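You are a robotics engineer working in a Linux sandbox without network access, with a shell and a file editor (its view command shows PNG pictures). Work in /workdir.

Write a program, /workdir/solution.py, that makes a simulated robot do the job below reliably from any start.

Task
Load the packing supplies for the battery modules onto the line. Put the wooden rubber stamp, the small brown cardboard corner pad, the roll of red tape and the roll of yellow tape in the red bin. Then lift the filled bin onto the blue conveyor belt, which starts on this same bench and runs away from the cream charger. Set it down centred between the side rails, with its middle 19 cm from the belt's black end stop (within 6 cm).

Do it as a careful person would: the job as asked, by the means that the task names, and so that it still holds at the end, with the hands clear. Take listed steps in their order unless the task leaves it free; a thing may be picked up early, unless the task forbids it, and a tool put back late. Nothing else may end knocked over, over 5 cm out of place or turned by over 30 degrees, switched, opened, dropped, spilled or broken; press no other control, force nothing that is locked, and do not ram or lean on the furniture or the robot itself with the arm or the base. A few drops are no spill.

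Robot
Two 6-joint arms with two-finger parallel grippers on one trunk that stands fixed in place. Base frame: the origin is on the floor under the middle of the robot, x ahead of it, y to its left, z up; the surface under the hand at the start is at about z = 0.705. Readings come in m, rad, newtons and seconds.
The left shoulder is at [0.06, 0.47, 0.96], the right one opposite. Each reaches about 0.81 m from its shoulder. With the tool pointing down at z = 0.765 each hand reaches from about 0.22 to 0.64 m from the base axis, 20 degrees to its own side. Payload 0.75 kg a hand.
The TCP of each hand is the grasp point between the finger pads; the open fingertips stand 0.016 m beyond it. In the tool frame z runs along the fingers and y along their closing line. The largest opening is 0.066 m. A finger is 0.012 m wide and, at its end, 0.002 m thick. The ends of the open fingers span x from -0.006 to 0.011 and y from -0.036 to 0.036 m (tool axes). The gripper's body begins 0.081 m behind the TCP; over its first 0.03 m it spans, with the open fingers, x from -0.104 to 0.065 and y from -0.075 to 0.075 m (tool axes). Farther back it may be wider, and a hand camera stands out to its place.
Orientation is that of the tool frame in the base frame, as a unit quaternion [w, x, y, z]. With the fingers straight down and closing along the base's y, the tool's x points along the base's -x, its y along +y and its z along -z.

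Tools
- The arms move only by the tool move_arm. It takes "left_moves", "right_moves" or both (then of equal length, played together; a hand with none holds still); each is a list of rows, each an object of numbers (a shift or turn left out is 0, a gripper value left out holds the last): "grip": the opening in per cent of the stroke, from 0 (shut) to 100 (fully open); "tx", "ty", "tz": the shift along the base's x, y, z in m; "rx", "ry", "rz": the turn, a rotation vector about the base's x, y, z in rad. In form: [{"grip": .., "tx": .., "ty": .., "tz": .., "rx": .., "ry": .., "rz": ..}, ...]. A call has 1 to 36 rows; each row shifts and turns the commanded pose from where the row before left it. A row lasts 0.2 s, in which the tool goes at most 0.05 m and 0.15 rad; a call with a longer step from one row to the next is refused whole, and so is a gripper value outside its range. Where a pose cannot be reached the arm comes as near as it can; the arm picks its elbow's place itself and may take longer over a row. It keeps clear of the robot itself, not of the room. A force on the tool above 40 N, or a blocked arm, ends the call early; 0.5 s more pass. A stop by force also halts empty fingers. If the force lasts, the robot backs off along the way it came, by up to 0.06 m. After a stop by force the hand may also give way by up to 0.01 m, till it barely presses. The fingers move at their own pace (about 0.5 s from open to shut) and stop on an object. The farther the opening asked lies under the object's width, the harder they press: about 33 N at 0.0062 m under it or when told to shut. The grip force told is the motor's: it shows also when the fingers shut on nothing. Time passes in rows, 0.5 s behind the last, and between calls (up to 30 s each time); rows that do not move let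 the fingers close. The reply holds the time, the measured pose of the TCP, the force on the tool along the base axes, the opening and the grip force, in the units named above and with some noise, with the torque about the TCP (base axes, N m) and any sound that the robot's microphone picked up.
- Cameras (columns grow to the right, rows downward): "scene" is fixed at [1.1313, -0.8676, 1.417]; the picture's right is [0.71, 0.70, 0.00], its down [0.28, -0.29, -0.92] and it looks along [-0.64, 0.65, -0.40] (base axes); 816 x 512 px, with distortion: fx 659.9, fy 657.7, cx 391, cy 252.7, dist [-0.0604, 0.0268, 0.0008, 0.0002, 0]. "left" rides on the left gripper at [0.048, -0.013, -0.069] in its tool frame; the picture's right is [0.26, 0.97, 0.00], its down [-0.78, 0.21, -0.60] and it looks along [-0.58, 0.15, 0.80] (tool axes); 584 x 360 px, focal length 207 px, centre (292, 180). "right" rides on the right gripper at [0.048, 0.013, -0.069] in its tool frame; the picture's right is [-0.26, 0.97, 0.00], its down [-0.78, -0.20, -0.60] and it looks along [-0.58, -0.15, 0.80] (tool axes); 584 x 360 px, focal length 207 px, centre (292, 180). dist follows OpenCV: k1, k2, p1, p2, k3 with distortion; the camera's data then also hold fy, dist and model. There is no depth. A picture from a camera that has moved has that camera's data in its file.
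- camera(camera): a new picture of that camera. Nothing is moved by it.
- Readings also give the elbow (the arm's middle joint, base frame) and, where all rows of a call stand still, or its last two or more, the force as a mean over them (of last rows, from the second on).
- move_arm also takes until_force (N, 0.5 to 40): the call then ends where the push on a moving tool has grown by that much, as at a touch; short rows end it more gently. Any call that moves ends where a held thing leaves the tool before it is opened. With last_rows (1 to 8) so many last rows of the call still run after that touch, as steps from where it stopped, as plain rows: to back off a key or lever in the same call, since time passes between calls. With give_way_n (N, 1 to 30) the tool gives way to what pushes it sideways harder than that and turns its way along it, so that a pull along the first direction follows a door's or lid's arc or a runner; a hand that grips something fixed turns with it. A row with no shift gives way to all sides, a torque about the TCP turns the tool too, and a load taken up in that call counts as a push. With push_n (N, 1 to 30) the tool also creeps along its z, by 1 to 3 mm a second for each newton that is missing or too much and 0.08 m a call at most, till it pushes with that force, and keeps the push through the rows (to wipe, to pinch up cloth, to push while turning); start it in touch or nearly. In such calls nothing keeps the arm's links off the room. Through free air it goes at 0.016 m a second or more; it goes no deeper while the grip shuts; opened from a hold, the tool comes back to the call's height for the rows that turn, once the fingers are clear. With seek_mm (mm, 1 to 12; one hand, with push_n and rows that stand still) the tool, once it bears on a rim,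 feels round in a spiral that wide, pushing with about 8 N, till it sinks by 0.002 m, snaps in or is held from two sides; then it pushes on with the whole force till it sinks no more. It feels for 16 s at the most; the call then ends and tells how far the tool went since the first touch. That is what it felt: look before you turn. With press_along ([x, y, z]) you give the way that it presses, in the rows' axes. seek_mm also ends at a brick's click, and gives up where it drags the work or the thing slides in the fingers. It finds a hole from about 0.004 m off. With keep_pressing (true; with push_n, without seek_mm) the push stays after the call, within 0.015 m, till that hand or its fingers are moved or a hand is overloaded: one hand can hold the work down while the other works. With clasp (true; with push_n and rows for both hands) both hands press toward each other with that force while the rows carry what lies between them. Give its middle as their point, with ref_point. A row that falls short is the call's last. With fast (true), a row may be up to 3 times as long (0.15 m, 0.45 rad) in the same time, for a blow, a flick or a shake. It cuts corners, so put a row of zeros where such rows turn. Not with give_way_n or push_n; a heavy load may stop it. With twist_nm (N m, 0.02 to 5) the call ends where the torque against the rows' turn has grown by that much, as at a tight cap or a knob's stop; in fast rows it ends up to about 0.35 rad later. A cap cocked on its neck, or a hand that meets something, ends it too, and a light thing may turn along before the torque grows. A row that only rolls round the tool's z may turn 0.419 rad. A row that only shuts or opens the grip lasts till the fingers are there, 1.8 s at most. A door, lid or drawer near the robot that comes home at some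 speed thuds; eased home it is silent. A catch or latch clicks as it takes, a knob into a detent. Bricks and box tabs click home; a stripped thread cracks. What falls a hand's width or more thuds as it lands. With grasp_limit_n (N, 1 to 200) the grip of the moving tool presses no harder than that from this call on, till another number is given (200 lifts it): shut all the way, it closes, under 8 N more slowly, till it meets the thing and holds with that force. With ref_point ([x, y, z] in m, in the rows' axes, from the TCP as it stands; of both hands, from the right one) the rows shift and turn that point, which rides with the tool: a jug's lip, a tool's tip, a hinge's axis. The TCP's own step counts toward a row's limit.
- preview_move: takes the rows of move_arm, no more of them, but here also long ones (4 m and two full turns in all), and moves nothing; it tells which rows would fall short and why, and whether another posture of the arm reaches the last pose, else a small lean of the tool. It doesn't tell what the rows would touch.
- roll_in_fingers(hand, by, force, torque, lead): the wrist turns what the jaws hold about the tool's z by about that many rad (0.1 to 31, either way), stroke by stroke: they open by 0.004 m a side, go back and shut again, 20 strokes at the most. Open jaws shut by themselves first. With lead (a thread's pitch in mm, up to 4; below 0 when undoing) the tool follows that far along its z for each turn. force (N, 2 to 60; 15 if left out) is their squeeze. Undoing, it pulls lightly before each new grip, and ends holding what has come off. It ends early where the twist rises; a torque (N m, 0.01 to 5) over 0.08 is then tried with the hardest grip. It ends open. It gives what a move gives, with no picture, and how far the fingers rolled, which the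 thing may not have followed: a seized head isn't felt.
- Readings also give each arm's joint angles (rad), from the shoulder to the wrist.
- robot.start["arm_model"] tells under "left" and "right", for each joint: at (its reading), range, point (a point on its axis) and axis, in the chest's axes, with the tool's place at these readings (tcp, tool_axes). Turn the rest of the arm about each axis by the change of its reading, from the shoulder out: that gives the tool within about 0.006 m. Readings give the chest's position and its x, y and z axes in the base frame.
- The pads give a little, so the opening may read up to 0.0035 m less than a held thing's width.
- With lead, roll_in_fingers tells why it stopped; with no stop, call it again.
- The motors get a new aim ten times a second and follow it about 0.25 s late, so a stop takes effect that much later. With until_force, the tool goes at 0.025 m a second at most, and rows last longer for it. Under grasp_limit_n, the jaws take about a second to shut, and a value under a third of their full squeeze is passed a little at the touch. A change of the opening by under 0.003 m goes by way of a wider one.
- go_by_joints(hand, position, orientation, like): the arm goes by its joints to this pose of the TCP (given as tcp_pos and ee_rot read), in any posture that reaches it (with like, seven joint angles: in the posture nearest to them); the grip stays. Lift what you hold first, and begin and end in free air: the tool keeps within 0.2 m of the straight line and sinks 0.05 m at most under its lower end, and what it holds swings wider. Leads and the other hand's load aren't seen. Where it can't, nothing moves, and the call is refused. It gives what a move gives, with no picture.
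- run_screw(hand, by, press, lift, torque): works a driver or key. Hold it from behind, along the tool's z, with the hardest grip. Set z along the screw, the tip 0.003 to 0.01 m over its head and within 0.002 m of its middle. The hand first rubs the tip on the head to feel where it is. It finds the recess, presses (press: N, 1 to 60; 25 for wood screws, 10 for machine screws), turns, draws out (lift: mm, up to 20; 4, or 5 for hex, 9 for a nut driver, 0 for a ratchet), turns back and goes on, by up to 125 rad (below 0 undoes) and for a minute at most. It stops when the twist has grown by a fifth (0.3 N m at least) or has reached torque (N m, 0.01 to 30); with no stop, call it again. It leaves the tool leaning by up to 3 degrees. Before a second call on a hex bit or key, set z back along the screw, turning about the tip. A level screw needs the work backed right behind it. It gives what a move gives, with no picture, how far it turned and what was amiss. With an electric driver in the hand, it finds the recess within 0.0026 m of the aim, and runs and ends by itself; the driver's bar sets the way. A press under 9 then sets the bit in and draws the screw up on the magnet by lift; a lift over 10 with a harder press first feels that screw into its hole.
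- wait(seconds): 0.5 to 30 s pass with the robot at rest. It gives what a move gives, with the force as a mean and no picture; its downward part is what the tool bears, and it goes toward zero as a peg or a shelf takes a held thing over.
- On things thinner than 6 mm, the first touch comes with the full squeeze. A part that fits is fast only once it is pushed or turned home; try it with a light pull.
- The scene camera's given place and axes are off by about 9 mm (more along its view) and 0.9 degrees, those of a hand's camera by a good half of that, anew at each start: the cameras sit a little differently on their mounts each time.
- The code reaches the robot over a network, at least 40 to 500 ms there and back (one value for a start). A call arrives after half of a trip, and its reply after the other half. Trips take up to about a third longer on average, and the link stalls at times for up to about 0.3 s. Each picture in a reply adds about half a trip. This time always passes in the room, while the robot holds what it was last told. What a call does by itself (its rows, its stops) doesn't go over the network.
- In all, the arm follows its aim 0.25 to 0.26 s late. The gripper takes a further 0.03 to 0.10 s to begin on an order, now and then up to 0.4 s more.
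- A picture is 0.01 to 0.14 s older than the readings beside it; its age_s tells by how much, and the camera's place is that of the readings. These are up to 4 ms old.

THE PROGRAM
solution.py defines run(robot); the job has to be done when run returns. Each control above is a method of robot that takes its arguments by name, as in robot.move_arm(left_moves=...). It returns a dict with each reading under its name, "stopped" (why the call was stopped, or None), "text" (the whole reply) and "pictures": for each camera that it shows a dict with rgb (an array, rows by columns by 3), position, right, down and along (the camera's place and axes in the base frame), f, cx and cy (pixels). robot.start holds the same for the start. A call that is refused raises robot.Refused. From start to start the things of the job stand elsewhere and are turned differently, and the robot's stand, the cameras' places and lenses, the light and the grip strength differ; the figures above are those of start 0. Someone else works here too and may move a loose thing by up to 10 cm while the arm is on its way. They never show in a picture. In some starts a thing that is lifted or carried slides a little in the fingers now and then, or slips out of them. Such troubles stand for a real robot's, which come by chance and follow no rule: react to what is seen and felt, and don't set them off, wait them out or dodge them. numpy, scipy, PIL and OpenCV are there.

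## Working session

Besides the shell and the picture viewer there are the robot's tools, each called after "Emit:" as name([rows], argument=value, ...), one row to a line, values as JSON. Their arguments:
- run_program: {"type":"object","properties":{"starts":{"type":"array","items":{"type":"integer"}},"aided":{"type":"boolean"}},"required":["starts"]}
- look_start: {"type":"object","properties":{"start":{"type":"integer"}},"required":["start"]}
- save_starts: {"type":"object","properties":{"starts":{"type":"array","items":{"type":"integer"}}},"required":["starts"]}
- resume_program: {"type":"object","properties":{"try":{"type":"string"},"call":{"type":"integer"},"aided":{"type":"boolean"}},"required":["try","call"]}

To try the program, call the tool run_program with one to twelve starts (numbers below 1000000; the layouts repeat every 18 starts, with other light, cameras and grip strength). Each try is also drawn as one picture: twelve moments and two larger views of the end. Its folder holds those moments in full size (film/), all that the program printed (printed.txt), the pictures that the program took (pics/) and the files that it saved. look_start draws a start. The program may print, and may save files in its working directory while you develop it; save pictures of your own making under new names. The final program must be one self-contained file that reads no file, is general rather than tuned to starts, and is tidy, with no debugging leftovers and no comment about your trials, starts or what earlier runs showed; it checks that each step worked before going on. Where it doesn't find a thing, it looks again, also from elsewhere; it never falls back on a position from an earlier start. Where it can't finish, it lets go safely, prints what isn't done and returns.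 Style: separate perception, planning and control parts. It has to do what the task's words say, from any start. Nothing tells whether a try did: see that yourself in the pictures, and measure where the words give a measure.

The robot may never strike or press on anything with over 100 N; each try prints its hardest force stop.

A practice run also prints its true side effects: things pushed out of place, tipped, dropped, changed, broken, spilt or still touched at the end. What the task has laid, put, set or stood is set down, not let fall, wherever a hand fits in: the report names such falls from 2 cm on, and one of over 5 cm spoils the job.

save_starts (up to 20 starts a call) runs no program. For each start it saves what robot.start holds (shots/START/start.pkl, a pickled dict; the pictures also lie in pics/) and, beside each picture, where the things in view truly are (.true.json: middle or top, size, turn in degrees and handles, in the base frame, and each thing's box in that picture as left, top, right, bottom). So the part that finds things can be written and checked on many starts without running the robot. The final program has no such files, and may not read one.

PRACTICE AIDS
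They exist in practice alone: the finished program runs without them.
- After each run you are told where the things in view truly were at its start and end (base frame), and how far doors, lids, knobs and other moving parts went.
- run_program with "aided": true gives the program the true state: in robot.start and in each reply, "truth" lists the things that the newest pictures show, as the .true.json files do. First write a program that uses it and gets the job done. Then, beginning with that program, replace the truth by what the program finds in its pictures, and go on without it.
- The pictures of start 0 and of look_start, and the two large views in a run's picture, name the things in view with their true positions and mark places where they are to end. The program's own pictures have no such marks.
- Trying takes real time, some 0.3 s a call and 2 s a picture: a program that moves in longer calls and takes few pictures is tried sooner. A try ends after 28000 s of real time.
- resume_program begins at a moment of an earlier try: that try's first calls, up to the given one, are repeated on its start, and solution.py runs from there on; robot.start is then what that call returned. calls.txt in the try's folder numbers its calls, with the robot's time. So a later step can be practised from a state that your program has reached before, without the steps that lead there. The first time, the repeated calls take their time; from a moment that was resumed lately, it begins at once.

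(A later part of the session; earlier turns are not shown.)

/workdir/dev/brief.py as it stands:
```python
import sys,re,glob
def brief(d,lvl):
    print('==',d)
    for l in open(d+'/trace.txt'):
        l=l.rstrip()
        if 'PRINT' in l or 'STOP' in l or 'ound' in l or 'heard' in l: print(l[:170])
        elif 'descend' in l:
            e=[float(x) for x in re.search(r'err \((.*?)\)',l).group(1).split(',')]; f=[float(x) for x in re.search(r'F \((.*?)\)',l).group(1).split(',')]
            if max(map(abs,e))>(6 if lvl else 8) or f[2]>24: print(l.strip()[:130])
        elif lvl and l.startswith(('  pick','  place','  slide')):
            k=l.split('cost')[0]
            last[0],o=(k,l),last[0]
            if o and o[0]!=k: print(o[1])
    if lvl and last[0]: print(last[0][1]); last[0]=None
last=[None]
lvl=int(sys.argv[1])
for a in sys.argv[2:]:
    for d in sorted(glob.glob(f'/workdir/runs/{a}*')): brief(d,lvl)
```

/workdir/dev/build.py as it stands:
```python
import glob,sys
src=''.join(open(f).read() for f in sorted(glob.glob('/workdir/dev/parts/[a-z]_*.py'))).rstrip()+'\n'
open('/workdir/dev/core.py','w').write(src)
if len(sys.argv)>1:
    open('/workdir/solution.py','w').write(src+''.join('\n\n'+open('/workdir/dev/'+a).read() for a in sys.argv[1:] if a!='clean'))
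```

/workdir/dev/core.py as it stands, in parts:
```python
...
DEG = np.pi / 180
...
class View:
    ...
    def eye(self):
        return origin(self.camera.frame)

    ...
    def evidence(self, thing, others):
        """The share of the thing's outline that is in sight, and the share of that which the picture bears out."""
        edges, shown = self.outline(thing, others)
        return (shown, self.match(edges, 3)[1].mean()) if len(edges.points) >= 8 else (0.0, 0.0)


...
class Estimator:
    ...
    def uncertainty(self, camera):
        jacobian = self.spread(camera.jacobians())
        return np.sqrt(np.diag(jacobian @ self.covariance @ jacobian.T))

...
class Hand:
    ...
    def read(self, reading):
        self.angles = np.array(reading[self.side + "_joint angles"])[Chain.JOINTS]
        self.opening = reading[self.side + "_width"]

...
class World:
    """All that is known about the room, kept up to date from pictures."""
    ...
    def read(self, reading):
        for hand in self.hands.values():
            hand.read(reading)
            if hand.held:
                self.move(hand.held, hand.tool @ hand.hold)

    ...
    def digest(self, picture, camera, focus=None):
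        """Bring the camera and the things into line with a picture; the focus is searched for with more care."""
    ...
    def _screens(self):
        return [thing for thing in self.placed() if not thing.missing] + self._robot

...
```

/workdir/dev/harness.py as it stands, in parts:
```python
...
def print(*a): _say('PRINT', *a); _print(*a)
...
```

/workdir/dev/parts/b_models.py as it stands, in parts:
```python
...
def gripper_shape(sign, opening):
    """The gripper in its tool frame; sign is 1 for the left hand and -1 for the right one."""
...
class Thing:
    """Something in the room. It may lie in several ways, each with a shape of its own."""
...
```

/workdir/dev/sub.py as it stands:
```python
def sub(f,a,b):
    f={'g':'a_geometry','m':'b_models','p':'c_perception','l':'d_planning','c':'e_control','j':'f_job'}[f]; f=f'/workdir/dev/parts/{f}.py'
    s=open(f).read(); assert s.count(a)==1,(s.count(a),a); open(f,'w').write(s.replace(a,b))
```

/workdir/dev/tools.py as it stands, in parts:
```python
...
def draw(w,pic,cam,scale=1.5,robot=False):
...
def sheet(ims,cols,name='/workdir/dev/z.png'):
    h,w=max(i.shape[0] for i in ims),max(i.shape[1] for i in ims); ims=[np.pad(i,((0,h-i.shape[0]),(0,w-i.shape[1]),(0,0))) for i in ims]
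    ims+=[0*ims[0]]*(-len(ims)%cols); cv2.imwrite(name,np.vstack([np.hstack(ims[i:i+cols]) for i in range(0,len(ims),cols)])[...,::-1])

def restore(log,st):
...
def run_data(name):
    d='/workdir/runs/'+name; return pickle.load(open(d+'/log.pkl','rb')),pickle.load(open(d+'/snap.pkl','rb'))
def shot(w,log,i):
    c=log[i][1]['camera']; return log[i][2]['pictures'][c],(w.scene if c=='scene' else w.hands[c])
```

Emit:
run_program(starts=[51,34,35,36,37,38,39,40,41,42], aided=false)

```text
start 51: the program ran to its end; ended at 618 s after 265 calls; force stops 0; side effects: none; picture: runs/017_start51/film.png
truly, at the start (base frame, m): rubber stamp middle [0.512, -0.131, 0.81], turned -135.0 degrees; reject bin top [0.588, 0.029, 0.775], turned 92.0 degrees; insulating tape middle [0.606, -0.13, 0.78], turned 90.0 degrees; insulating tape middle [0.401, -0.296, 0.714], turned -129.0 degrees; cardboard corner pad middle [0.676, -0.223, 0.714], turned -27.0 degrees; reject bin middle [0.588, 0.029, 0.831], turned 92.0 degrees; conveyor loading spot top [0.615, 0.47, 0.76], turned 90.0 degrees
truly, at the end (base frame, m): rubber stamp middle [0.659, 0.406, 0.803], turned -119.0 degrees; insulating tape middle [0.631, 0.528, 0.81], turned -159.0 degrees; insulating tape middle [0.631, 0.526, 0.791], turned -52.0 degrees; reject bin middle [0.621, 0.466, 0.82], turned 180.0 degrees; sprung contact pin middle [0.565, -0.37, 0.754], slid to -0.0 (shut 0.0, open 0.003)
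truly, parts that move: charger switch turns from -45 (shut) to 45 (open) degrees: -45 at the start, -45 to -45 on the way, -45 at the end; kitchen scale tare button slides from 0 (shut) to 2 (open) mm: -0 at the start, -0 to -0 on the way, -0 at the end; sprung contact pin slides from 0 (shut) to 3 (open) mm: -0 at the start, -0 to -0 on the way, -0 at the end
calls 266 real 1222 s cpu 125

start 34: the program ran to its end; ended at 640 s after 248 calls; force stops 0; side effects: none; picture: runs/017_start34/film.png
truly, at the start (base frame, m): rubber stamp middle [0.41, -0.136, 0.81], turned 26.0 degrees; reject bin top [0.473, 0.11, 0.775], turned -156.0 degrees; insulating tape middle [0.499, -0.13, 0.78], turned 90.0 degrees; insulating tape middle [0.437, -0.315, 0.714], turned 72.0 degrees; cardboard corner pad middle [0.428, -0.218, 0.714], turned -173.0 degrees; reject bin middle [0.473, 0.11, 0.831], turned -156.0 degrees; conveyor loading spot top [0.665, 0.47, 0.76], turned 90.0 degrees; small wooden pallet middle [0.559, 0.04, 0.738], turned 90.0 degrees
truly, at the end (base frame, m): rubber stamp middle [0.693, 0.377, 0.803], turned 89.0 degrees; insulating tape middle [0.692, 0.455, 0.773], turned 168.0 degrees; insulating tape middle [0.631, 0.395, 0.773], turned -67.0 degrees; cardboard corner pad middle [0.672, 0.516, 0.773], turned 30.0 degrees; reject bin middle [0.667, 0.465, 0.82], turned 0.0 degrees
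truly, parts that move: charger switch turns from -45 (shut) to 45 (open) degrees: -45 at the start, -45 to -45 on the way, -45 at the end
calls 249 real 1286 s cpu 143

start 35: the program ran to its end; ended at 545 s after 252 calls; force stops 0; side effects: none; picture: runs/017_start35/film.png
truly, at the start (base frame, m): rubber stamp middle [0.416, -0.127, 0.81], turned 16.0 degrees; reject bin top [0.482, 0.098, 0.775], turned 170.0 degrees; insulating tape middle [0.499, -0.13, 0.78], turned 90.0 degrees; insulating tape middle [0.325, -0.215, 0.714], turned 0.0 degrees; cardboard corner pad middle [0.608, -0.229, 0.714], turned 31.0 degrees; reject bin middle [0.482, 0.098, 0.831], turned 170.0 degrees; conveyor loading spot top [0.565, 0.47, 0.76], turned 90.0 degrees
truly, at the end (base frame, m): rubber stamp middle [0.581, 0.378, 0.803], turned -15.0 degrees; insulating tape middle [0.601, 0.444, 0.773], turned -166.0 degrees; cardboard corner pad middle [0.567, 0.522, 0.773], turned -150.0 degrees; reject bin middle [0.568, 0.465, 0.82], turned 180.0 degrees; sprung contact pin middle [0.515, -0.37, 0.754], slid to -0.0 (shut 0.0, open 0.003)
truly, parts that move: charger switch turns from -45 (shut) to 45 (open) degrees: -45 at the start, -45 to -45 on the way, -45 at the end; sprung contact pin slides from 0 (shut) to 3 (open) mm: -0 at the start, -0 to -0 on the way, -0 at the end; kitchen scale tare button slides from 0 (shut) to 2 (open) mm: -0 at the start, -0 to -0 on the way, -0 at the end
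calls 253 real 1157 s cpu 141

start 36: the program ran to its end; ended at 614 s after 236 calls; force stops 0; side effects: none; picture: runs/017_start36/film.png
truly, at the start (base frame, m): rubber stamp middle [0.332, -0.115, 0.81], turned 90.0 degrees; reject bin top [0.427, 0.098, 0.775], turned -131.0 degrees; insulating tape middle [0.422, -0.13, 0.78], turned 90.0 degrees; insulating tape middle [0.305, -0.353, 0.714], turned 38.0 degrees; cardboard corner pad middle [0.461, -0.211, 0.714], turned -171.0 degrees; reject bin middle [0.427, 0.098, 0.831], turned -131.0 degrees; conveyor loading spot top [0.465, 0.47, 0.76], turned 90.0 degrees; small wooden pallet middle [0.482, 0.04, 0.738], turned 90.0 degrees; charger switch middle [0.525, -0.34, 0.769], turned to -45.0 degrees (shut -45.0, open 45.0)
truly, at the end (base frame, m): rubber stamp middle [0.506, 0.384, 0.803], turned 116.0 degrees; reject bin top [0.47, 0.461, 0.764], turned 0.0 degrees; insulating tape middle [0.512, 0.471, 0.773], turned 124.0 degrees; insulating tape middle [0.436, 0.411, 0.773], turned -31.0 degrees; cardboard corner pad middle [0.47, 0.512, 0.773], turned 29.0 degrees; reject bin middle [0.47, 0.461, 0.82], turned 0.0 degrees; conveyor loading spot top [0.465, 0.47, 0.76], turned 90.0 degrees; charger switch middle [0.525, -0.34, 0.769], turned to -45.0 degrees (shut -45.0, open 45.0); rag middle [0.68, 0.39, 0.708], its own corners [[0.743, 0.327, 0.706], [0.744, 0.332, 0.708], [0.74, 0.332, 0.709], [0.737, 0.328, 0.711]], 27% lying open
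truly, parts that move: charger switch turns from -45 (shut) to 45 (open) degrees: -45 at the start, -45 to -45 on the way, -45 at the end; kitchen scale tare button slides from 0 (shut) to 2 (open) mm: -0 at the start, -0 to -0 on the way, -0 at the end; sprung contact pin slides from 0 (shut) to 3 (open) mm: -0 at the start, -0 to -0 on the way, -0 at the end
Setback: the yellow tape is not where it was.
calls 237 real 1312 s cpu 170

start 37: the program ran to its end; ended at 561 s after 242 calls; force stops 0; side effects: none; picture: runs/017_start37/film.png
truly, at the start (base frame, m): rubber stamp middle [0.406, -0.112, 0.81], turned -56.0 degrees; reject bin top [0.496, 0.073, 0.775], turned -70.0 degrees; insulating tape middle [0.513, -0.13, 0.78], turned 90.0 degrees; insulating tape middle [0.347, -0.226, 0.714], turned 28.0 degrees; cardboard corner pad middle [0.619, -0.226, 0.714], turned 21.0 degrees; reject bin middle [0.496, 0.073, 0.831], turned -70.0 degrees; conveyor loading spot top [0.565, 0.47, 0.76], turned 90.0 degrees
truly, at the end (base frame, m): rubber stamp middle [0.601, 0.377, 0.803], turned -30.0 degrees; reject bin top [0.565, 0.466, 0.764], turned 0.0 degrees; insulating tape middle [0.596, 0.442, 0.773], turned -177.0 degrees; insulating tape middle [0.534, 0.403, 0.773], turned -102.0 degrees; cardboard corner pad middle [0.577, 0.529, 0.773], turned -151.0 degrees; reject bin middle [0.565, 0.466, 0.82], turned 0.0 degrees
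truly, parts that move: charger switch turns from -45 (shut) to 45 (open) degrees: -45 at the start, -45 to -45 on the way, -45 at the end; kitchen scale tare button slides from 0 (shut) to 2 (open) mm: -0 at the start, -0 to -0 on the way, -0 at the end; sprung contact pin slides from 0 (shut) to 3 (open) mm: -0 at the start, -0 to -0 on the way, -0 at the end
Setback: the red bin is not where it was.
calls 243 real 1157 s cpu 156

start 38: the program ran to its end; ended at 544 s after 238 calls; force stops 0; side effects: none; picture: runs/017_start38/film.png
truly, at the start (base frame, m): rubber stamp middle [0.351, -0.116, 0.81], turned 168.0 degrees; reject bin top [0.439, 0.115, 0.775], turned 99.0 degrees; insulating tape middle [0.461, -0.13, 0.78], turned 90.0 degrees; insulating tape middle [0.302, -0.244, 0.714], turned -1.0 degrees; cardboard corner pad middle [0.409, -0.319, 0.714], turned 98.0 degrees; reject bin middle [0.439, 0.115, 0.831], turned 99.0 degrees; conveyor loading spot top [0.565, 0.47, 0.76], turned 90.0 degrees; small wooden pallet middle [0.521, 0.04, 0.738], turned 90.0 degrees
truly, at the end (base frame, m): rubber stamp middle [0.601, 0.402, 0.803], turned -178.0 degrees; reject bin top [0.566, 0.467, 0.764], turned 180.0 degrees; insulating tape middle [0.591, 0.46, 0.773], turned 138.0 degrees; insulating tape middle [0.531, 0.421, 0.773], turned -75.0 degrees; cardboard corner pad middle [0.577, 0.529, 0.773], turned 29.0 degrees; reject bin middle [0.566, 0.467, 0.82], turned 180.0 degrees; sprung contact pin middle [0.515, -0.37, 0.754], slid to -0.0 (shut 0.0, open 0.003)
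truly, parts that move: charger switch turns from -45 (shut) to 45 (open) degrees: -45 at the start, -45 to -45 on the way, -45 at the end; sprung contact pin slides from 0 (shut) to 3 (open) mm: -0 at the start, -0 to -0 on the way, -0 at the end
Setback: the red bin has moved.
Setback: the red bin has moved.
calls 239 real 1180 s cpu 172

start 39: the program ran to its end; ended at 573 s after 227 calls; force stops 0; side effects: none; picture: runs/017_start39/film.png
truly, at the start (base frame, m): rubber stamp middle [0.376, -0.123, 0.81], turned 134.0 degrees; reject bin top [0.441, 0.116, 0.775], turned -72.0 degrees; insulating tape middle [0.459, -0.13, 0.78], turned 90.0 degrees; insulating tape middle [0.325, -0.333, 0.714], turned 11.0 degrees; cardboard corner pad middle [0.502, -0.233, 0.714], turned 180.0 degrees; reject bin middle [0.441, 0.116, 0.831], turned -72.0 degrees; conveyor loading spot top [0.515, 0.47, 0.76], turned 90.0 degrees; small wooden pallet middle [0.519, 0.04, 0.738], turned 90.0 degrees
truly, at the end (base frame, m): rubber stamp middle [0.555, 0.381, 0.803], turned -179.0 degrees; reject bin top [0.522, 0.468, 0.764], turned 0.0 degrees; insulating tape middle [0.558, 0.444, 0.773], turned 146.0 degrees; insulating tape middle [0.485, 0.423, 0.773], turned -123.0 degrees; cardboard corner pad middle [0.512, 0.527, 0.773], turned 136.0 degrees; reject bin middle [0.522, 0.468, 0.82], turned 0.0 degrees; conveyor loading spot top [0.515, 0.47, 0.76], turned 90.0 degrees
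truly, parts that move: charger switch turns from -45 (shut) to 45 (open) degrees: -45 at the start, -45 to -45 on the way, -45 at the end; kitchen scale tare button slides from 0 (shut) to 2 (open) mm: -0 at the start, -0 to -0 on the way, -0 at the end; sprung contact pin slides from 0 (shut) to 3 (open) mm: -0 at the start, -0 to -0 on the way, -0 at the end
Setback: the corner pad has moved.
calls 228 real 1250 s cpu 178

start 40: the program ran to its end; ended at 647 s after 265 calls; force stops 0; side effects: none; picture: runs/017_start40/film.png
truly, at the start (base frame, m): rubber stamp middle [0.362, 0.006, 0.81], turned -64.0 degrees; reject bin top [0.544, 0.097, 0.775], turned -20.0 degrees; insulating tape middle [0.453, -0.13, 0.78], turned 90.0 degrees; insulating tape middle [0.302, -0.314, 0.714], turned -58.0 degrees; cardboard corner pad middle [0.449, -0.217, 0.714], turned 31.0 degrees; reject bin middle [0.544, 0.097, 0.831], turned -20.0 degrees; small wooden pallet middle [0.513, 0.04, 0.738], turned 90.0 degrees
truly, at the end (base frame, m): rubber stamp middle [0.564, 0.39, 0.803], turned 2.0 degrees; reject bin top [0.523, 0.46, 0.764], turned 4.0 degrees; insulating tape middle [0.546, 0.452, 0.773], turned 154.0 degrees; insulating tape middle [0.496, 0.386, 0.773], turned 170.0 degrees; cardboard corner pad middle [0.519, 0.522, 0.773], turned -131.0 degrees; reject bin middle [0.523, 0.46, 0.82], turned 4.0 degrees; conveyor loading spot top [0.515, 0.47, 0.76], turned 90.0 degrees
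truly, parts that move: charger switch turns from -45 (shut) to 45 (open) degrees: -45 at the start, -45 to -45 on the way, -45 at the end; sprung contact pin slides from 0 (shut) to 3 (open) mm: -0 at the start, -0 to -0 on the way, -0 at the end
calls 266 real 1408 s cpu 173

start 41: the program ran to its end; ended at 575 s after 243 calls; force stops 0; side effects: none; picture: runs/017_start41/film.png
truly, at the start (base frame, m): rubber stamp middle [0.398, -0.093, 0.81], turned 155.0 degrees; reject bin top [0.503, 0.068, 0.775], turned -107.0 degrees; insulating tape middle [0.496, -0.13, 0.78], turned 90.0 degrees; insulating tape middle [0.287, -0.253, 0.714], turned -90.0 degrees; cardboard corner pad middle [0.655, -0.277, 0.714], turned 23.0 degrees; reject bin middle [0.503, 0.068, 0.831], turned -107.0 degrees; conveyor loading spot top [0.465, 0.47, 0.76], turned 90.0 degrees
truly, at the end (base frame, m): rubber stamp middle [0.506, 0.375, 0.803], turned -179.0 degrees; reject bin top [0.473, 0.463, 0.764], turned 0.0 degrees; insulating tape middle [0.503, 0.437, 0.773], turned 160.0 degrees; insulating tape middle [0.436, 0.392, 0.773], turned 44.0 degrees; cardboard corner pad middle [0.472, 0.523, 0.773], turned -150.0 degrees; reject bin middle [0.473, 0.463, 0.82], turned 0.0 degrees; conveyor loading spot top [0.465, 0.47, 0.76], turned 90.0 degrees; charger switch middle [0.525, -0.34, 0.769], turned to -45.0 degrees (shut -45.0, open 45.0)
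truly, parts that move: charger switch turns from -45 (shut) to 45 (open) degrees: -45 at the start, -45 to -45 on the way, -45 at the end; kitchen scale tare button slides from 0 (shut) to 2 (open) mm: -0 at the start, -0 to -0 on the way, -0 at the end; sprung contact pin slides from 0 (shut) to 3 (open) mm: -0 at the start, -0 to -0 on the way, -0 at the end
Setback: the corner pad has moved.
calls 244 real 1176 s cpu 143

start 42: the program ran to its end; ended at 590 s after 251 calls; force stops 0; side effects: none; picture: runs/017_start42/film.png
truly, at the start (base frame, m): rubber stamp middle [0.382, -0.102, 0.81], turned -69.0 degrees; reject bin top [0.441, 0.099, 0.775], turned 105.0 degrees; insulating tape middle [0.466, -0.13, 0.78], turned 90.0 degrees; insulating tape middle [0.303, -0.236, 0.714], turned -134.0 degrees; cardboard corner pad middle [0.57, -0.236, 0.714], turned -23.0 degrees; reject bin middle [0.441, 0.099, 0.831], turned 105.0 degrees; conveyor loading spot top [0.465, 0.47, 0.76], turned 90.0 degrees; small wooden pallet middle [0.526, 0.04, 0.738], turned 90.0 degrees; charger switch middle [0.525, -0.34, 0.769], turned to -45.0 degrees (shut -45.0, open 45.0)
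truly, at the end (base frame, m): rubber stamp middle [0.51, 0.402, 0.803], turned -62.0 degrees; reject bin top [0.475, 0.46, 0.764], turned 179.0 degrees; insulating tape middle [0.51, 0.477, 0.773], turned 120.0 degrees; insulating tape middle [0.445, 0.405, 0.773], turned 55.0 degrees; cardboard corner pad middle [0.475, 0.526, 0.773], turned -151.0 degrees; reject bin middle [0.475, 0.46, 0.82], turned 179.0 degrees; conveyor loading spot top [0.465, 0.47, 0.76], turned 90.0 degrees; charger switch middle [0.525, -0.34, 0.769], turned to -45.0 degrees (shut -45.0, open 45.0)
truly, parts that move: charger switch turns from -45 (shut) to 45 (open) degrees: -45 at the start, -45 to -45 on the way, -45 at the end; kitchen scale tare button slides from 0 (shut) to 2 (open) mm: -0 at the start, -0 to -0 on the way, -0 at the end
Setback: the red bin has moved.
calls 252 real 1225 s cpu 156
```

```bash
cd /workdir/dev; export OMP_NUM_THREADS=1; python brief.py 0 017; grep -E "^  (place|pick)" ../runs/017_start51/trace.txt | uniq | awk '{k=$1 $2 $3 $4} k!=p{print} {p=k}'; cat > ends.py <<'E'
"""sheet of the last hand pictures over the set-down bin"""
import sys,glob,cv2,numpy as np
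from tools import sheet
ims=[]
for a in sys.argv[1:]:
  for d in sorted(glob.glob(f'/workdir/runs/{a}*')):
    L=sorted(glob.glob(d+'/pics/*_left.png')); im=cv2.imread(L[-2])[...,::-1].copy()
    cv2.putText(im,d.split('_')[-1],(8,350),0,0.8,(0,255,0),2); ims.append(im)
sheet(ims,3)
E
ls ../runs/017_start51 ../runs/017_start51/pics | head -20; python ends.py 017
```

```text
== /workdir/runs/017_start34
== /workdir/runs/017_start35
== /workdir/runs/017_start36
PRINT Setback: the yellow tape is not where it was.
== /workdir/runs/017_start37
PRINT Setback: the red bin is not where it was.
PRINT stray bin False (0.545,0.053,0.829) tilt 0 []
== /workdir/runs/017_start38
PRINT Setback: the red bin has moved.
PRINT Setback: the red bin has moved.
== /workdir/runs/017_start39
PRINT Setback: the corner pad has moved.
== /workdir/runs/017_start40
[116] descend right (0.373,-0.0269,0.794,121,-7.8,-10.6) err (0.9,0.9,11.0) (0.3,-0.3,0.3) F (4,-0,22)
== /workdir/runs/017_start41
PRINT Setback: the corner pad has moved.
== /workdir/runs/017_start42
PRINT Setback: the red bin has moved.
== /workdir/runs/017_start51
  pick rubber stamp right cost 10.3 gap 40 (4,0,61)
  place rubber stamp right cost 9.4 gap 40 (0.498,-0.047,0.770)
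  pick rubber stamp left cost 6.2 gap 10 (-0,-4,63)
  place rubber stamp left cost 3.5 gap 12 (0.472,0.111,0.774)
  pick corner pad left cost inf gap -55 (-35,-2,26)
  pick corner pad right cost 14.1 gap 11 (7,-1,24)
  place corner pad right cost 12.3 gap 13 (0.497,-0.087,0.770)
  pick corner pad left cost 11.3 gap 13 (-20,0,23)
  place corner pad left cost 3.7 gap 5 (0.593,0.135,0.775)
  pick red tape right cost 17.8 gap 12 (24,-7,22)
  place red tape right cost 17.0 gap 13 (0.497,-0.047,0.770)
  pick red tape left cost 14.6 gap 16 (-20,-17,23)
  place red tape left cost 11.4 gap 12 (0.590,0.133,0.791)
  pick yellow tape right cost 15.9 gap 16 (-14,20,21)
  place yellow tape right cost 14.9 gap 13 (0.498,-0.046,0.770)
  pick yellow tape left cost 11.6 gap 15 (-26,2,23)
  place yellow tape left cost 9.1 gap 15 (0.588,0.133,0.810)
../runs/017_start51:
calls.txt
film
film.png
log.pkl
pics
printed.txt
snap.pkl
solution.py
trace.txt

../runs/017_start51/pics:
000_left.json
000_left.png
000_right.json
000_right.png
000_scene.json
000_scene.png
002_left.json
002_left.png
```

View /workdir/dev/z.png

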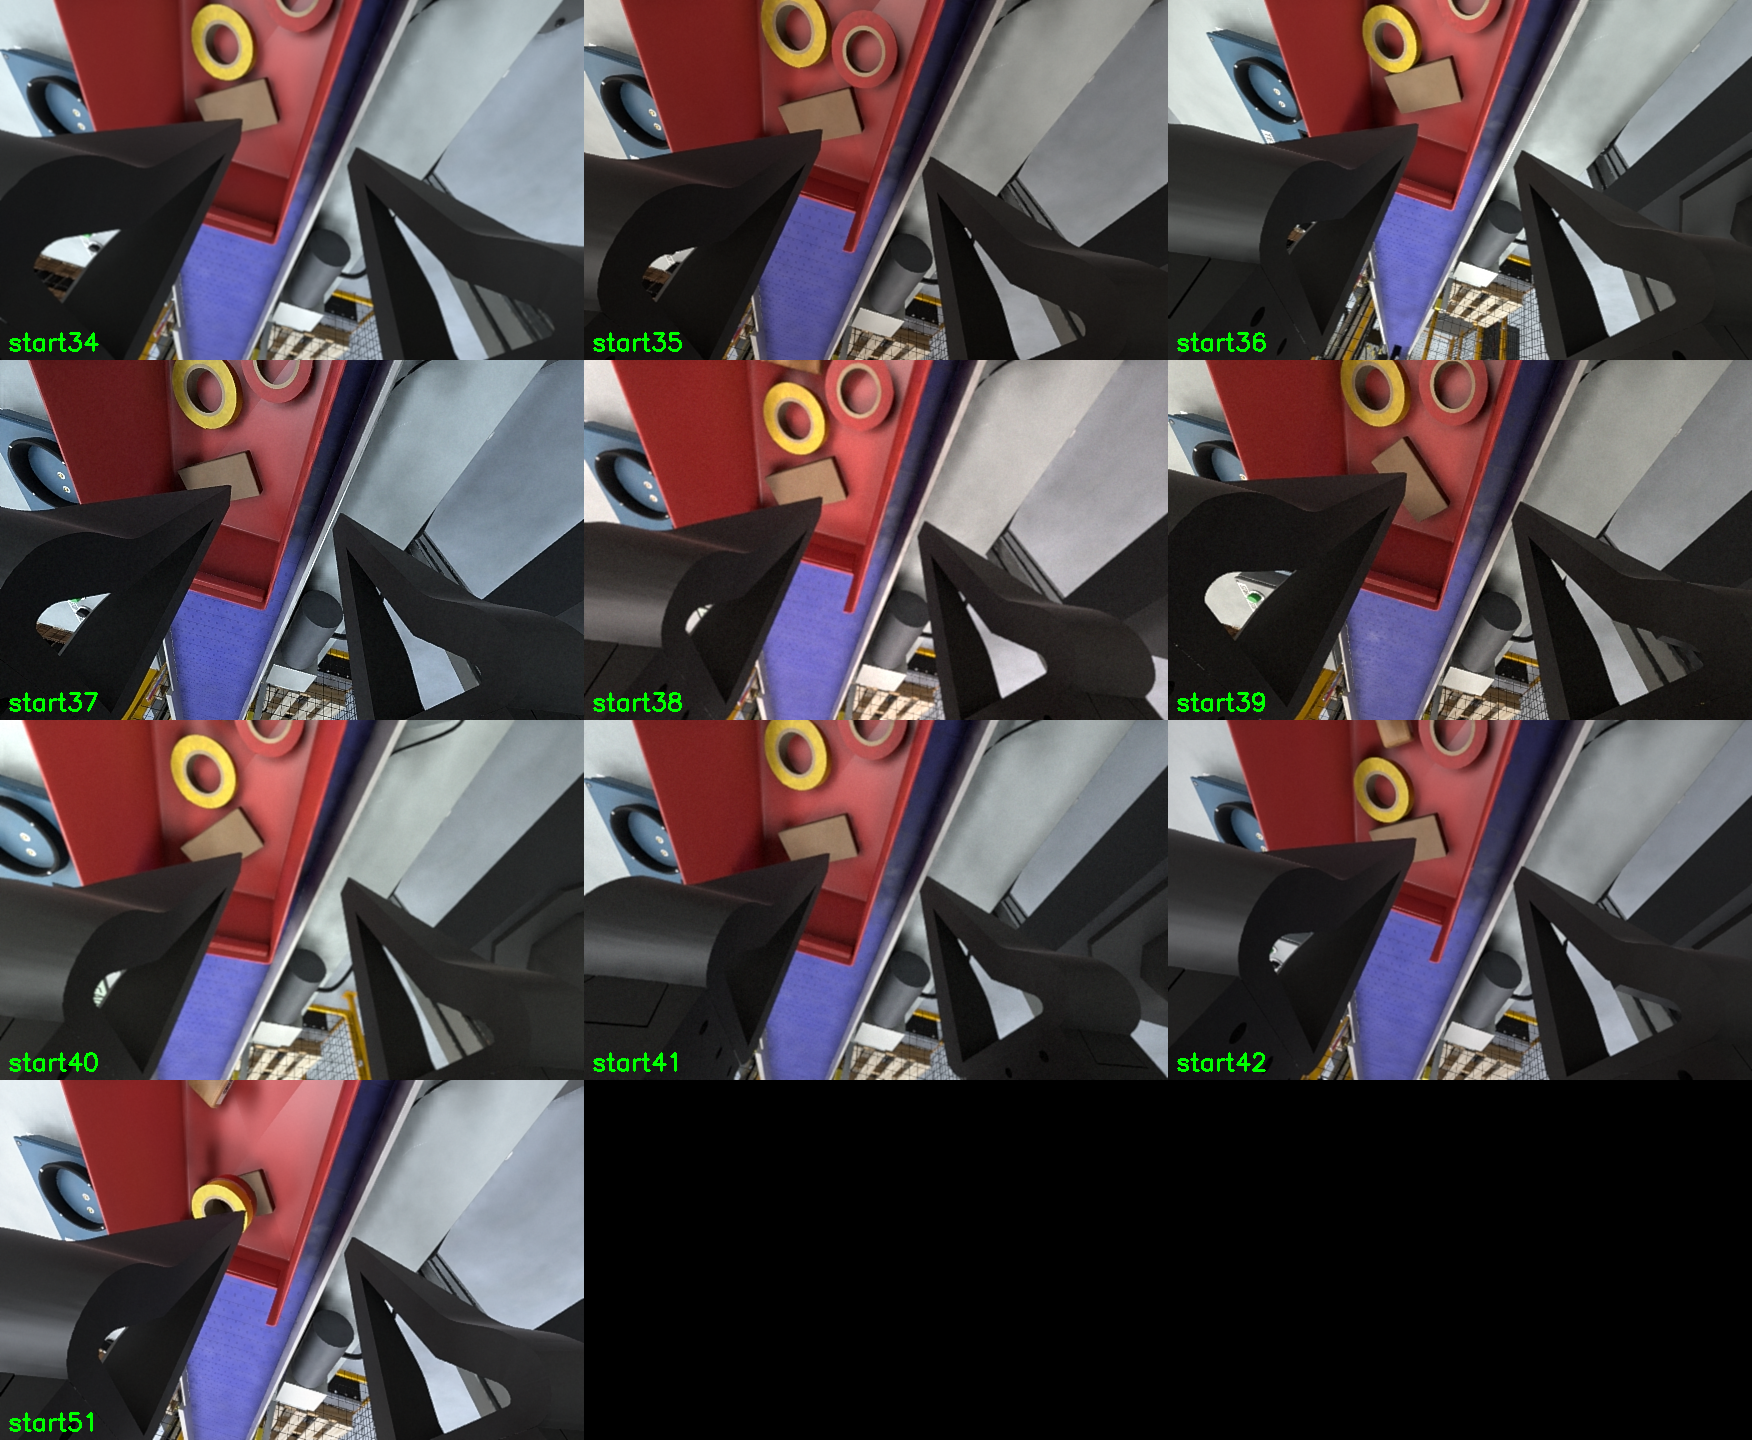

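View /workdir/runs/017_start51/film.png

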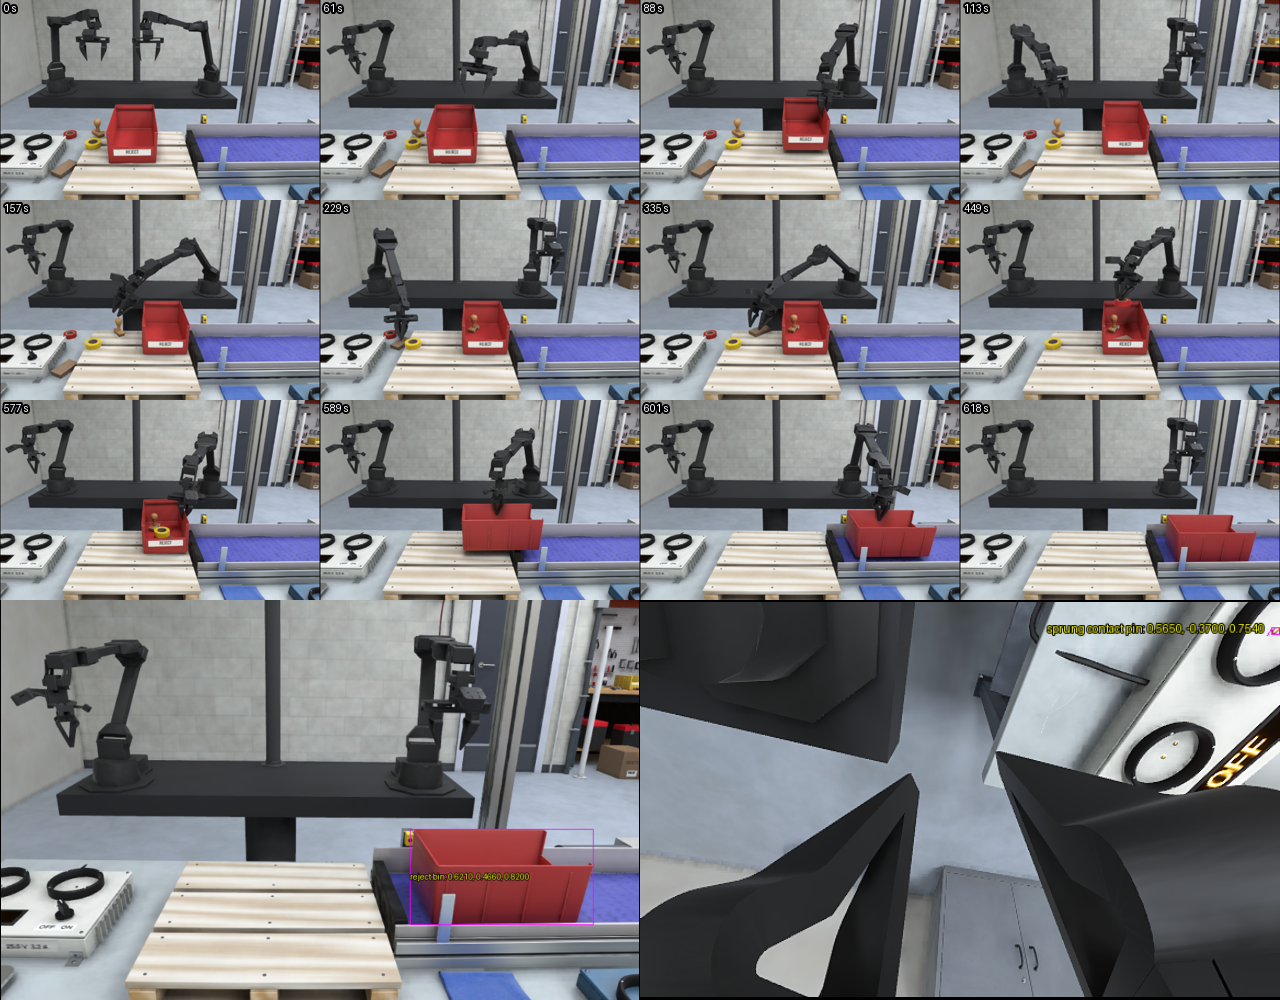

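```bash
cd /workdir/dev; cp -r parts parts_v6; grep -n -B7 -A6 "\[116\] descend" ../runs/017_start40/trace.txt | cut -c1-140; grep -n -B4 -A10 "PRINT" ../runs/017_start36/trace.txt | cut -c1-140
```

```text
124-  place corner pad right cost 5.1 gap 14 (0.368,-0.018,0.769)
125-   [110] travel right (0.373,-0.0271,0.846,121,-7.8,-10.6) err (0.6,1.3,2.4) (0.4,0.1,0.2) F (-14,-18,0)
126-   [111] look scene red bin: bin pal con cha red yel
127-   [112] look right : bin pal
128-  place corner pad right cost 4.7 gap 14 (0.368,-0.018,0.768)
129-   [115] approach right (0.373,-0.0269,0.811,121,-7.8,-10.6) err (1.4,-0.6,-0.4) (0.1,-0.1,-0.3) F (4,2,8)
130-   [116] approach right (0.373,-0.0269,0.794,121,-7.8,-10.6) err (0.9,0.9,11.0) (0.3,-0.3,0.3) F (4,-0,22)
131:   [116] descend right (0.373,-0.0269,0.794,121,-7.8,-10.6) err (0.9,0.9,11.0) (0.3,-0.3,0.3) F (4,-0,22)
132-   [117] grip right 0.063 -> 0.0628 0 N
133-   [119] look right corner pad: bin pal pad
134-  pick corner pad left cost 2.3 gap 14 (-1,2,26)
135-  slide corner pad right cost 5.7 [-0.02 -0.01  0.  ]
136-  pick corner pad left cost 2.3 gap 14 (-1,2,26)
137-   [121] travel right (0.23,-0.51,1,-60,0,0) err (2.4,1.7,4.2) (-0.6,0.4,0.5) F (12,-2,3)
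198-   [172] travel right (0.23,-0.51,1,-60,0,0) err (0.3,1.3,4.1) (-0.0,-0.6,0.5) F (10,-1,5)
199-   [173] travel left (0.358,-0.052,0.882,-60.2,0.0271,-20) err (-3.1,-0.2,-2.1) (0.2,-0.2,-0.1) F (3,-3,5)
200-   [174] grip left 0.036 -> 0.0357 0 N
201-   [175] look left yellow tape: 
202:PRINT Setback: the yellow tape is not where it was.
203-   [177] look scene yellow tape: bin pal con cha yel
204-   [178] travel left (0.38,0.44,1.03,0,0,0) err (1.5,-0.3,4.6) (-0.0,-0.4,-0.4) F (-10,0,-5)
205-   [179] travel right (0.369,-0.0539,0.999,53.4,0,0) err (1.4,-2.2,9.2) (0.9,-0.8,0.1) F (-14,-16,-9)
206-   [180] grip right 0.066 -> 0.0659 0 N
207-   [181] look right yellow tape: bin pal pad yel
208-  pick yellow tape left cost 4.4 gap 13 (-21,-12,22)
209-  pick yellow tape left cost 4.4 gap 13 (-21,-12,22)
210-   [182] travel right (0.23,-0.51,1,-60,0,0) err (-0.1,1.5,-8.8) (1.2,0.4,-0.1) F (3,0,6)
211-   [183] travel left (0.357,-0.0523,0.882,-60.4,0.0545,-20) err (-2.0,-0.5,-2.4) (0.2,0.2,0.1) F (2,-3,6)
212-   [184] grip left 0.036 -> 0.0357 0 N
```

```bash
cd /workdir/dev; export OMP_NUM_THREADS=1; sed -n 212,218p ../runs/017_start36/trace.txt | cut -c1-140; cat > t28.py <<'E'
from tools import *
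log,snap=run_data('017_start36'); keys=sorted(snap); ims=[]
for k in [k for k in keys if 150<k<190 and log[k][1]['camera']=='left']:
    w=restore(log,snap[k]); pic,cam=shot(w,log,k); print(k,(cam.error/DEG).round(1),(w.estimator.uncertainty(cam)[:3]/DEG).round(2))
    if k>170: ims.append(draw(w,pic,cam,1.5))
sheet(ims,2)
E
python t28.py
```

```text
   [184] grip left 0.036 -> 0.0357 0 N
   [185] look left yellow tape: bin pal cha yel
  pick yellow tape left cost 3.9 gap 16 (-21,-12,22)
   [186] approach left (0.358,-0.0526,0.827,-59.4,0.127,-20) err (0.1,0.8,0.6) (0.1,-0.0,0.2) F (2,-4,5)
   [187] look left yellow tape: pal yel
   [188] approach left (0.357,-0.0514,0.814,-61.2,0.153,-20.1) err (1.1,0.1,0.4) (-0.1,-0.4,-0.3) F (1,-3,5)
   [189] approach left (0.357,-0.0514,0.792,-61.2,0.153,-20.1) err (-0.6,0.6,-2.1) (0.1,0.2,-0.1) F (2,-4,5)
175 [-0.7  0.3 -0.7  1.7  2.  -1.5] [0.78 0.69 0.71]
185 [-0.7  0.4 -0.7  0.9  1.8 -1. ] [0.13 0.16 0.24]
187 [-0.8  0.5 -0.8  1.   1.7 -1.1] [0.16 0.17 0.26]
```

View /workdir/dev/z.png

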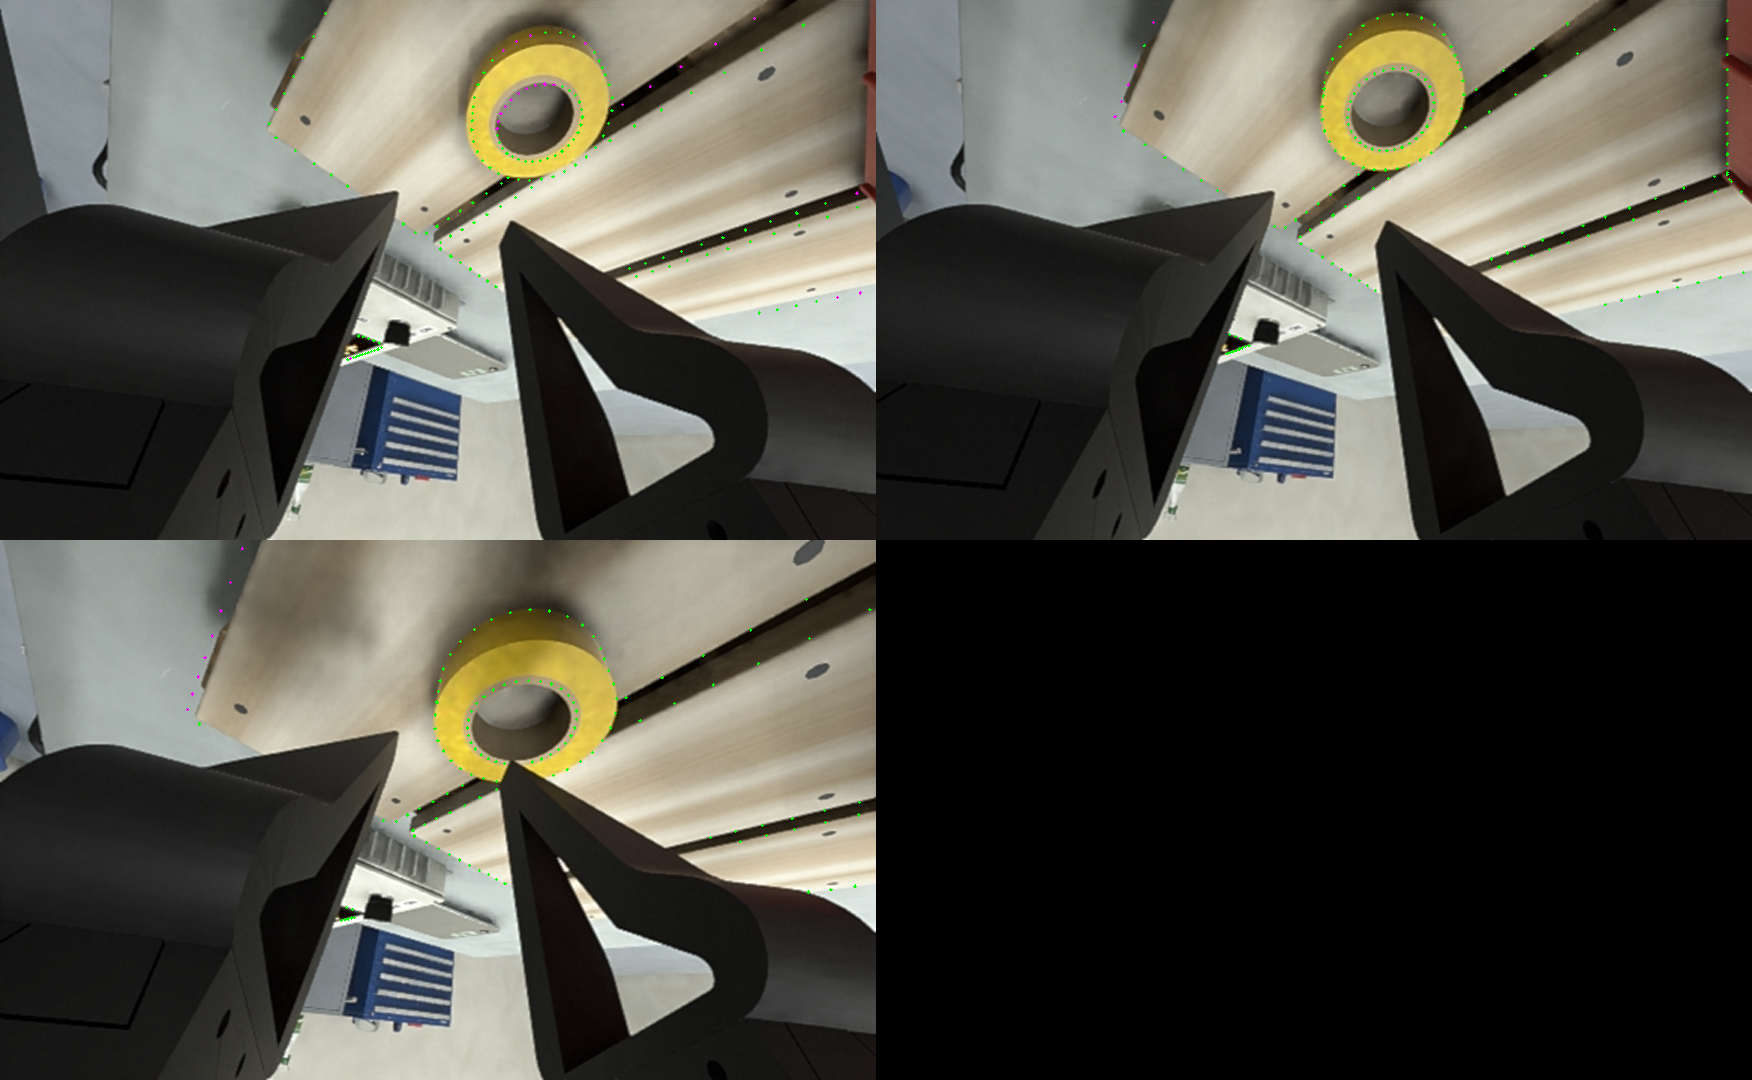

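```bash
cd /workdir/dev; export OMP_NUM_THREADS=1; cat > t28.py <<'E'
from tools import *
log,snap=run_data('017_start36'); keys=sorted(snap)
k0=max(k for k in keys if k<175); w=restore(log,snap[k0]); print(k0)
kl=max(k for k in keys if k<175 and log[k][1]['camera']=='left'); w.hands['left'].angles_at_look=snap[kl]['hands']['left'][6]
for i in range(k0+1,175):
    if log[i][0]=='move_arm': w.read(log[i][2])
pic,cam=shot(w,log,175); y=w.supplies[3]
old=World._track
def tr(w,v,t,wanted):
    e=v.evidence(t,w._screens()); r=old(w,v,t,wanted); print(t.name,np.round(e,2),r,(cam.error/DEG).round(1)); return r
World._track=tr
print((cam.error/DEG).round(1)); w.digest(pic,cam,y); print((cam.error/DEG).round(1))
E
python t28.py
```

```text
171
[-1.2  0.3 -0.8  0.4  1.7 -1.8]
red bin [0. 0.] False [-0.7  0.3 -0.7  1.7  2.  -1.5]
pallet [0.06 0.93] False [-0.7  0.3 -0.7  1.7  2.  -1.5]
conveyor [0. 0.] False [-0.7  0.3 -0.7  1.7  2.  -1.5]
charger [0. 0.] False [-0.7  0.3 -0.7  1.7  2.  -1.5]
rubber stamp [0. 0.] False [-0.7  0.3 -0.7  1.7  2.  -1.5]
corner pad [0. 0.] False [-0.7  0.3 -0.7  1.7  2.  -1.5]
red tape [0. 0.] False [-0.7  0.3 -0.7  1.7  2.  -1.5]
yellow tape [0. 0.] False [-0.7  0.3 -0.7  1.7  2.  -1.5]
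[-0.7  0.3 -0.7  1.7  2.  -1.5]
```

```bash
cd /workdir/dev; export OMP_NUM_THREADS=1; python - <<'E'
from sub import sub
sub('p','''class Hand:
''','''class Gripper(Thing):
    """A gripper in a camera's way. It follows each correction of its hand's pose, as the hand's own camera does."""

    def __init__(self, hand):
        super().__init__("gripper", gripper_shape(hand.sign, round(hand.opening, 3)))
        self.hand = hand

    def depth(self, eye, rays, body_only=False):
        self.frame = self.hand.tool
        return super().depth(eye, rays, body_only)


class Hand:
''')
sub('p','''        return [Thing("gripper", gripper_shape(self.sign, round(self.opening, 3)), frame=self.tool),
                Thing("arm", links, frame=np.eye(4))]''','''        return [Gripper(self), Thing("arm", links, frame=np.eye(4))]''')
E
python build.py; python t28.py; timeout 560 python t24.py core > s_new4.txt 2>&1; cut -c1-170 s_new4.txt | awk '{m=0; s=$0; while(match(s,/\([-0-9]+,[-0-9]+,[-0-9]+;[-0-9]+\)/)){split(substr(s,RSTART+1,RLENGTH-2),a,/[,;]/); for(i=1;i<=3;i++){v=a[i]<0?-a[i]:a[i]; if(v>m)m=v}; y=a[4]<0?-a[4]:a[4]; if(y>3)m=99; s=substr(s,RSTART+RLENGTH)}; if(m>13|| $0~/--|\?/)print; n++} END{print n}'
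```

```text
171
[-1.2  0.3 -0.8  0.4  1.7 -1.8]
red bin [0.16 1.  ] True [-0.6  0.1 -0.7  1.1  2.2 -0.9]
pallet [0.3 1. ] True [-0.6  0.1 -0.7  1.1  2.2 -0.9]
conveyor [0. 0.] False [-0.6  0.1 -0.7  1.1  2.2 -0.9]
charger [0.13 0.93] True [-0.6  0.1 -0.7  1.1  2.2 -0.9]
rubber stamp [0. 0.] False [-0.6  0.1 -0.7  1.1  2.2 -0.9]
corner pad [0. 0.] False [-0.6  0.1 -0.7  1.1  2.2 -0.9]
red tape [0. 0.] False [-0.6  0.1 -0.7  1.1  2.2 -0.9]
yellow tape [1.   0.94] True [-0.6  0.1 -0.7  1.1  2.2 -0.9]
[-0.7  0.4 -0.7  1.   1.7 -1.1]
17 40 bin*(9,3,-1;1) pal*(11,-1,-2;1) con*(-3,0,3;1) cha*(21,-6,1;1) sta*(9,-0,-2;2) pad*(14,-4,-1;1) red*(14,-7,-0;-0) yel*(13,-1,-1;-0) 20s
16 31 bin*(-1,4,1;-1) pal*(-1,3,-2;-1) con*(16,5,-0;-0) cha*(-4,-1,-0;-1) sta*(-4,4,-1;-0) pad*(-3,1,-1;-1) red*(-5,2,-1;-0) yel*(-2,4,-2;0) 23s
16 30 bin*(3,6,0;1) pal*(6,6,-1;1) con*(1,-4,2;1) cha*(16,2,0;1) sta*(8,2,-1;2) pad*(12,5,-1;1) red*(10,-0,-0;-0) yel*(9,4,-0;0) 17s
13 22 bin*(-1,9,0;1) pal*(2,7,-1;1) con*(-7,9,1;1) cha*(14,4,0;1) sta*(1,4,-1;2) pad*(6,4,-1;1) red*(7,-0,0;-0) yel*(4,5,-0;0) 16s
13 21 bin*(-1,7,0;1) pal*(3,5,0;1) con*(-4,7,0;1) cha*(7,3,0;1) sta*(2,3,-0;18) pad*(4,4,-1;0) red*(4,1,-0;0) yel*(3,4,-0;-0) 16s
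13 18 bin*(1,-3,0;0) pal*(2,51,-1;0) con*(1,-3,2;0) cha*(6,-11,0;1) sta*(1,-8,-1;0) pad*(4,-8,-1;1) red*(3,-12,0;0) yel?(10,13,-66;-0) 35s
11 4 bin*(3,10,-0;1) pal*(3,7,-2;1) con*(-8,6,2;1) cha*(16,3,1;1) sta*(4,4,-1;2) pad*(9,4,-1;1) red*(10,-0,0;-0) yel*(7,6,-1;0) 16s
31
```

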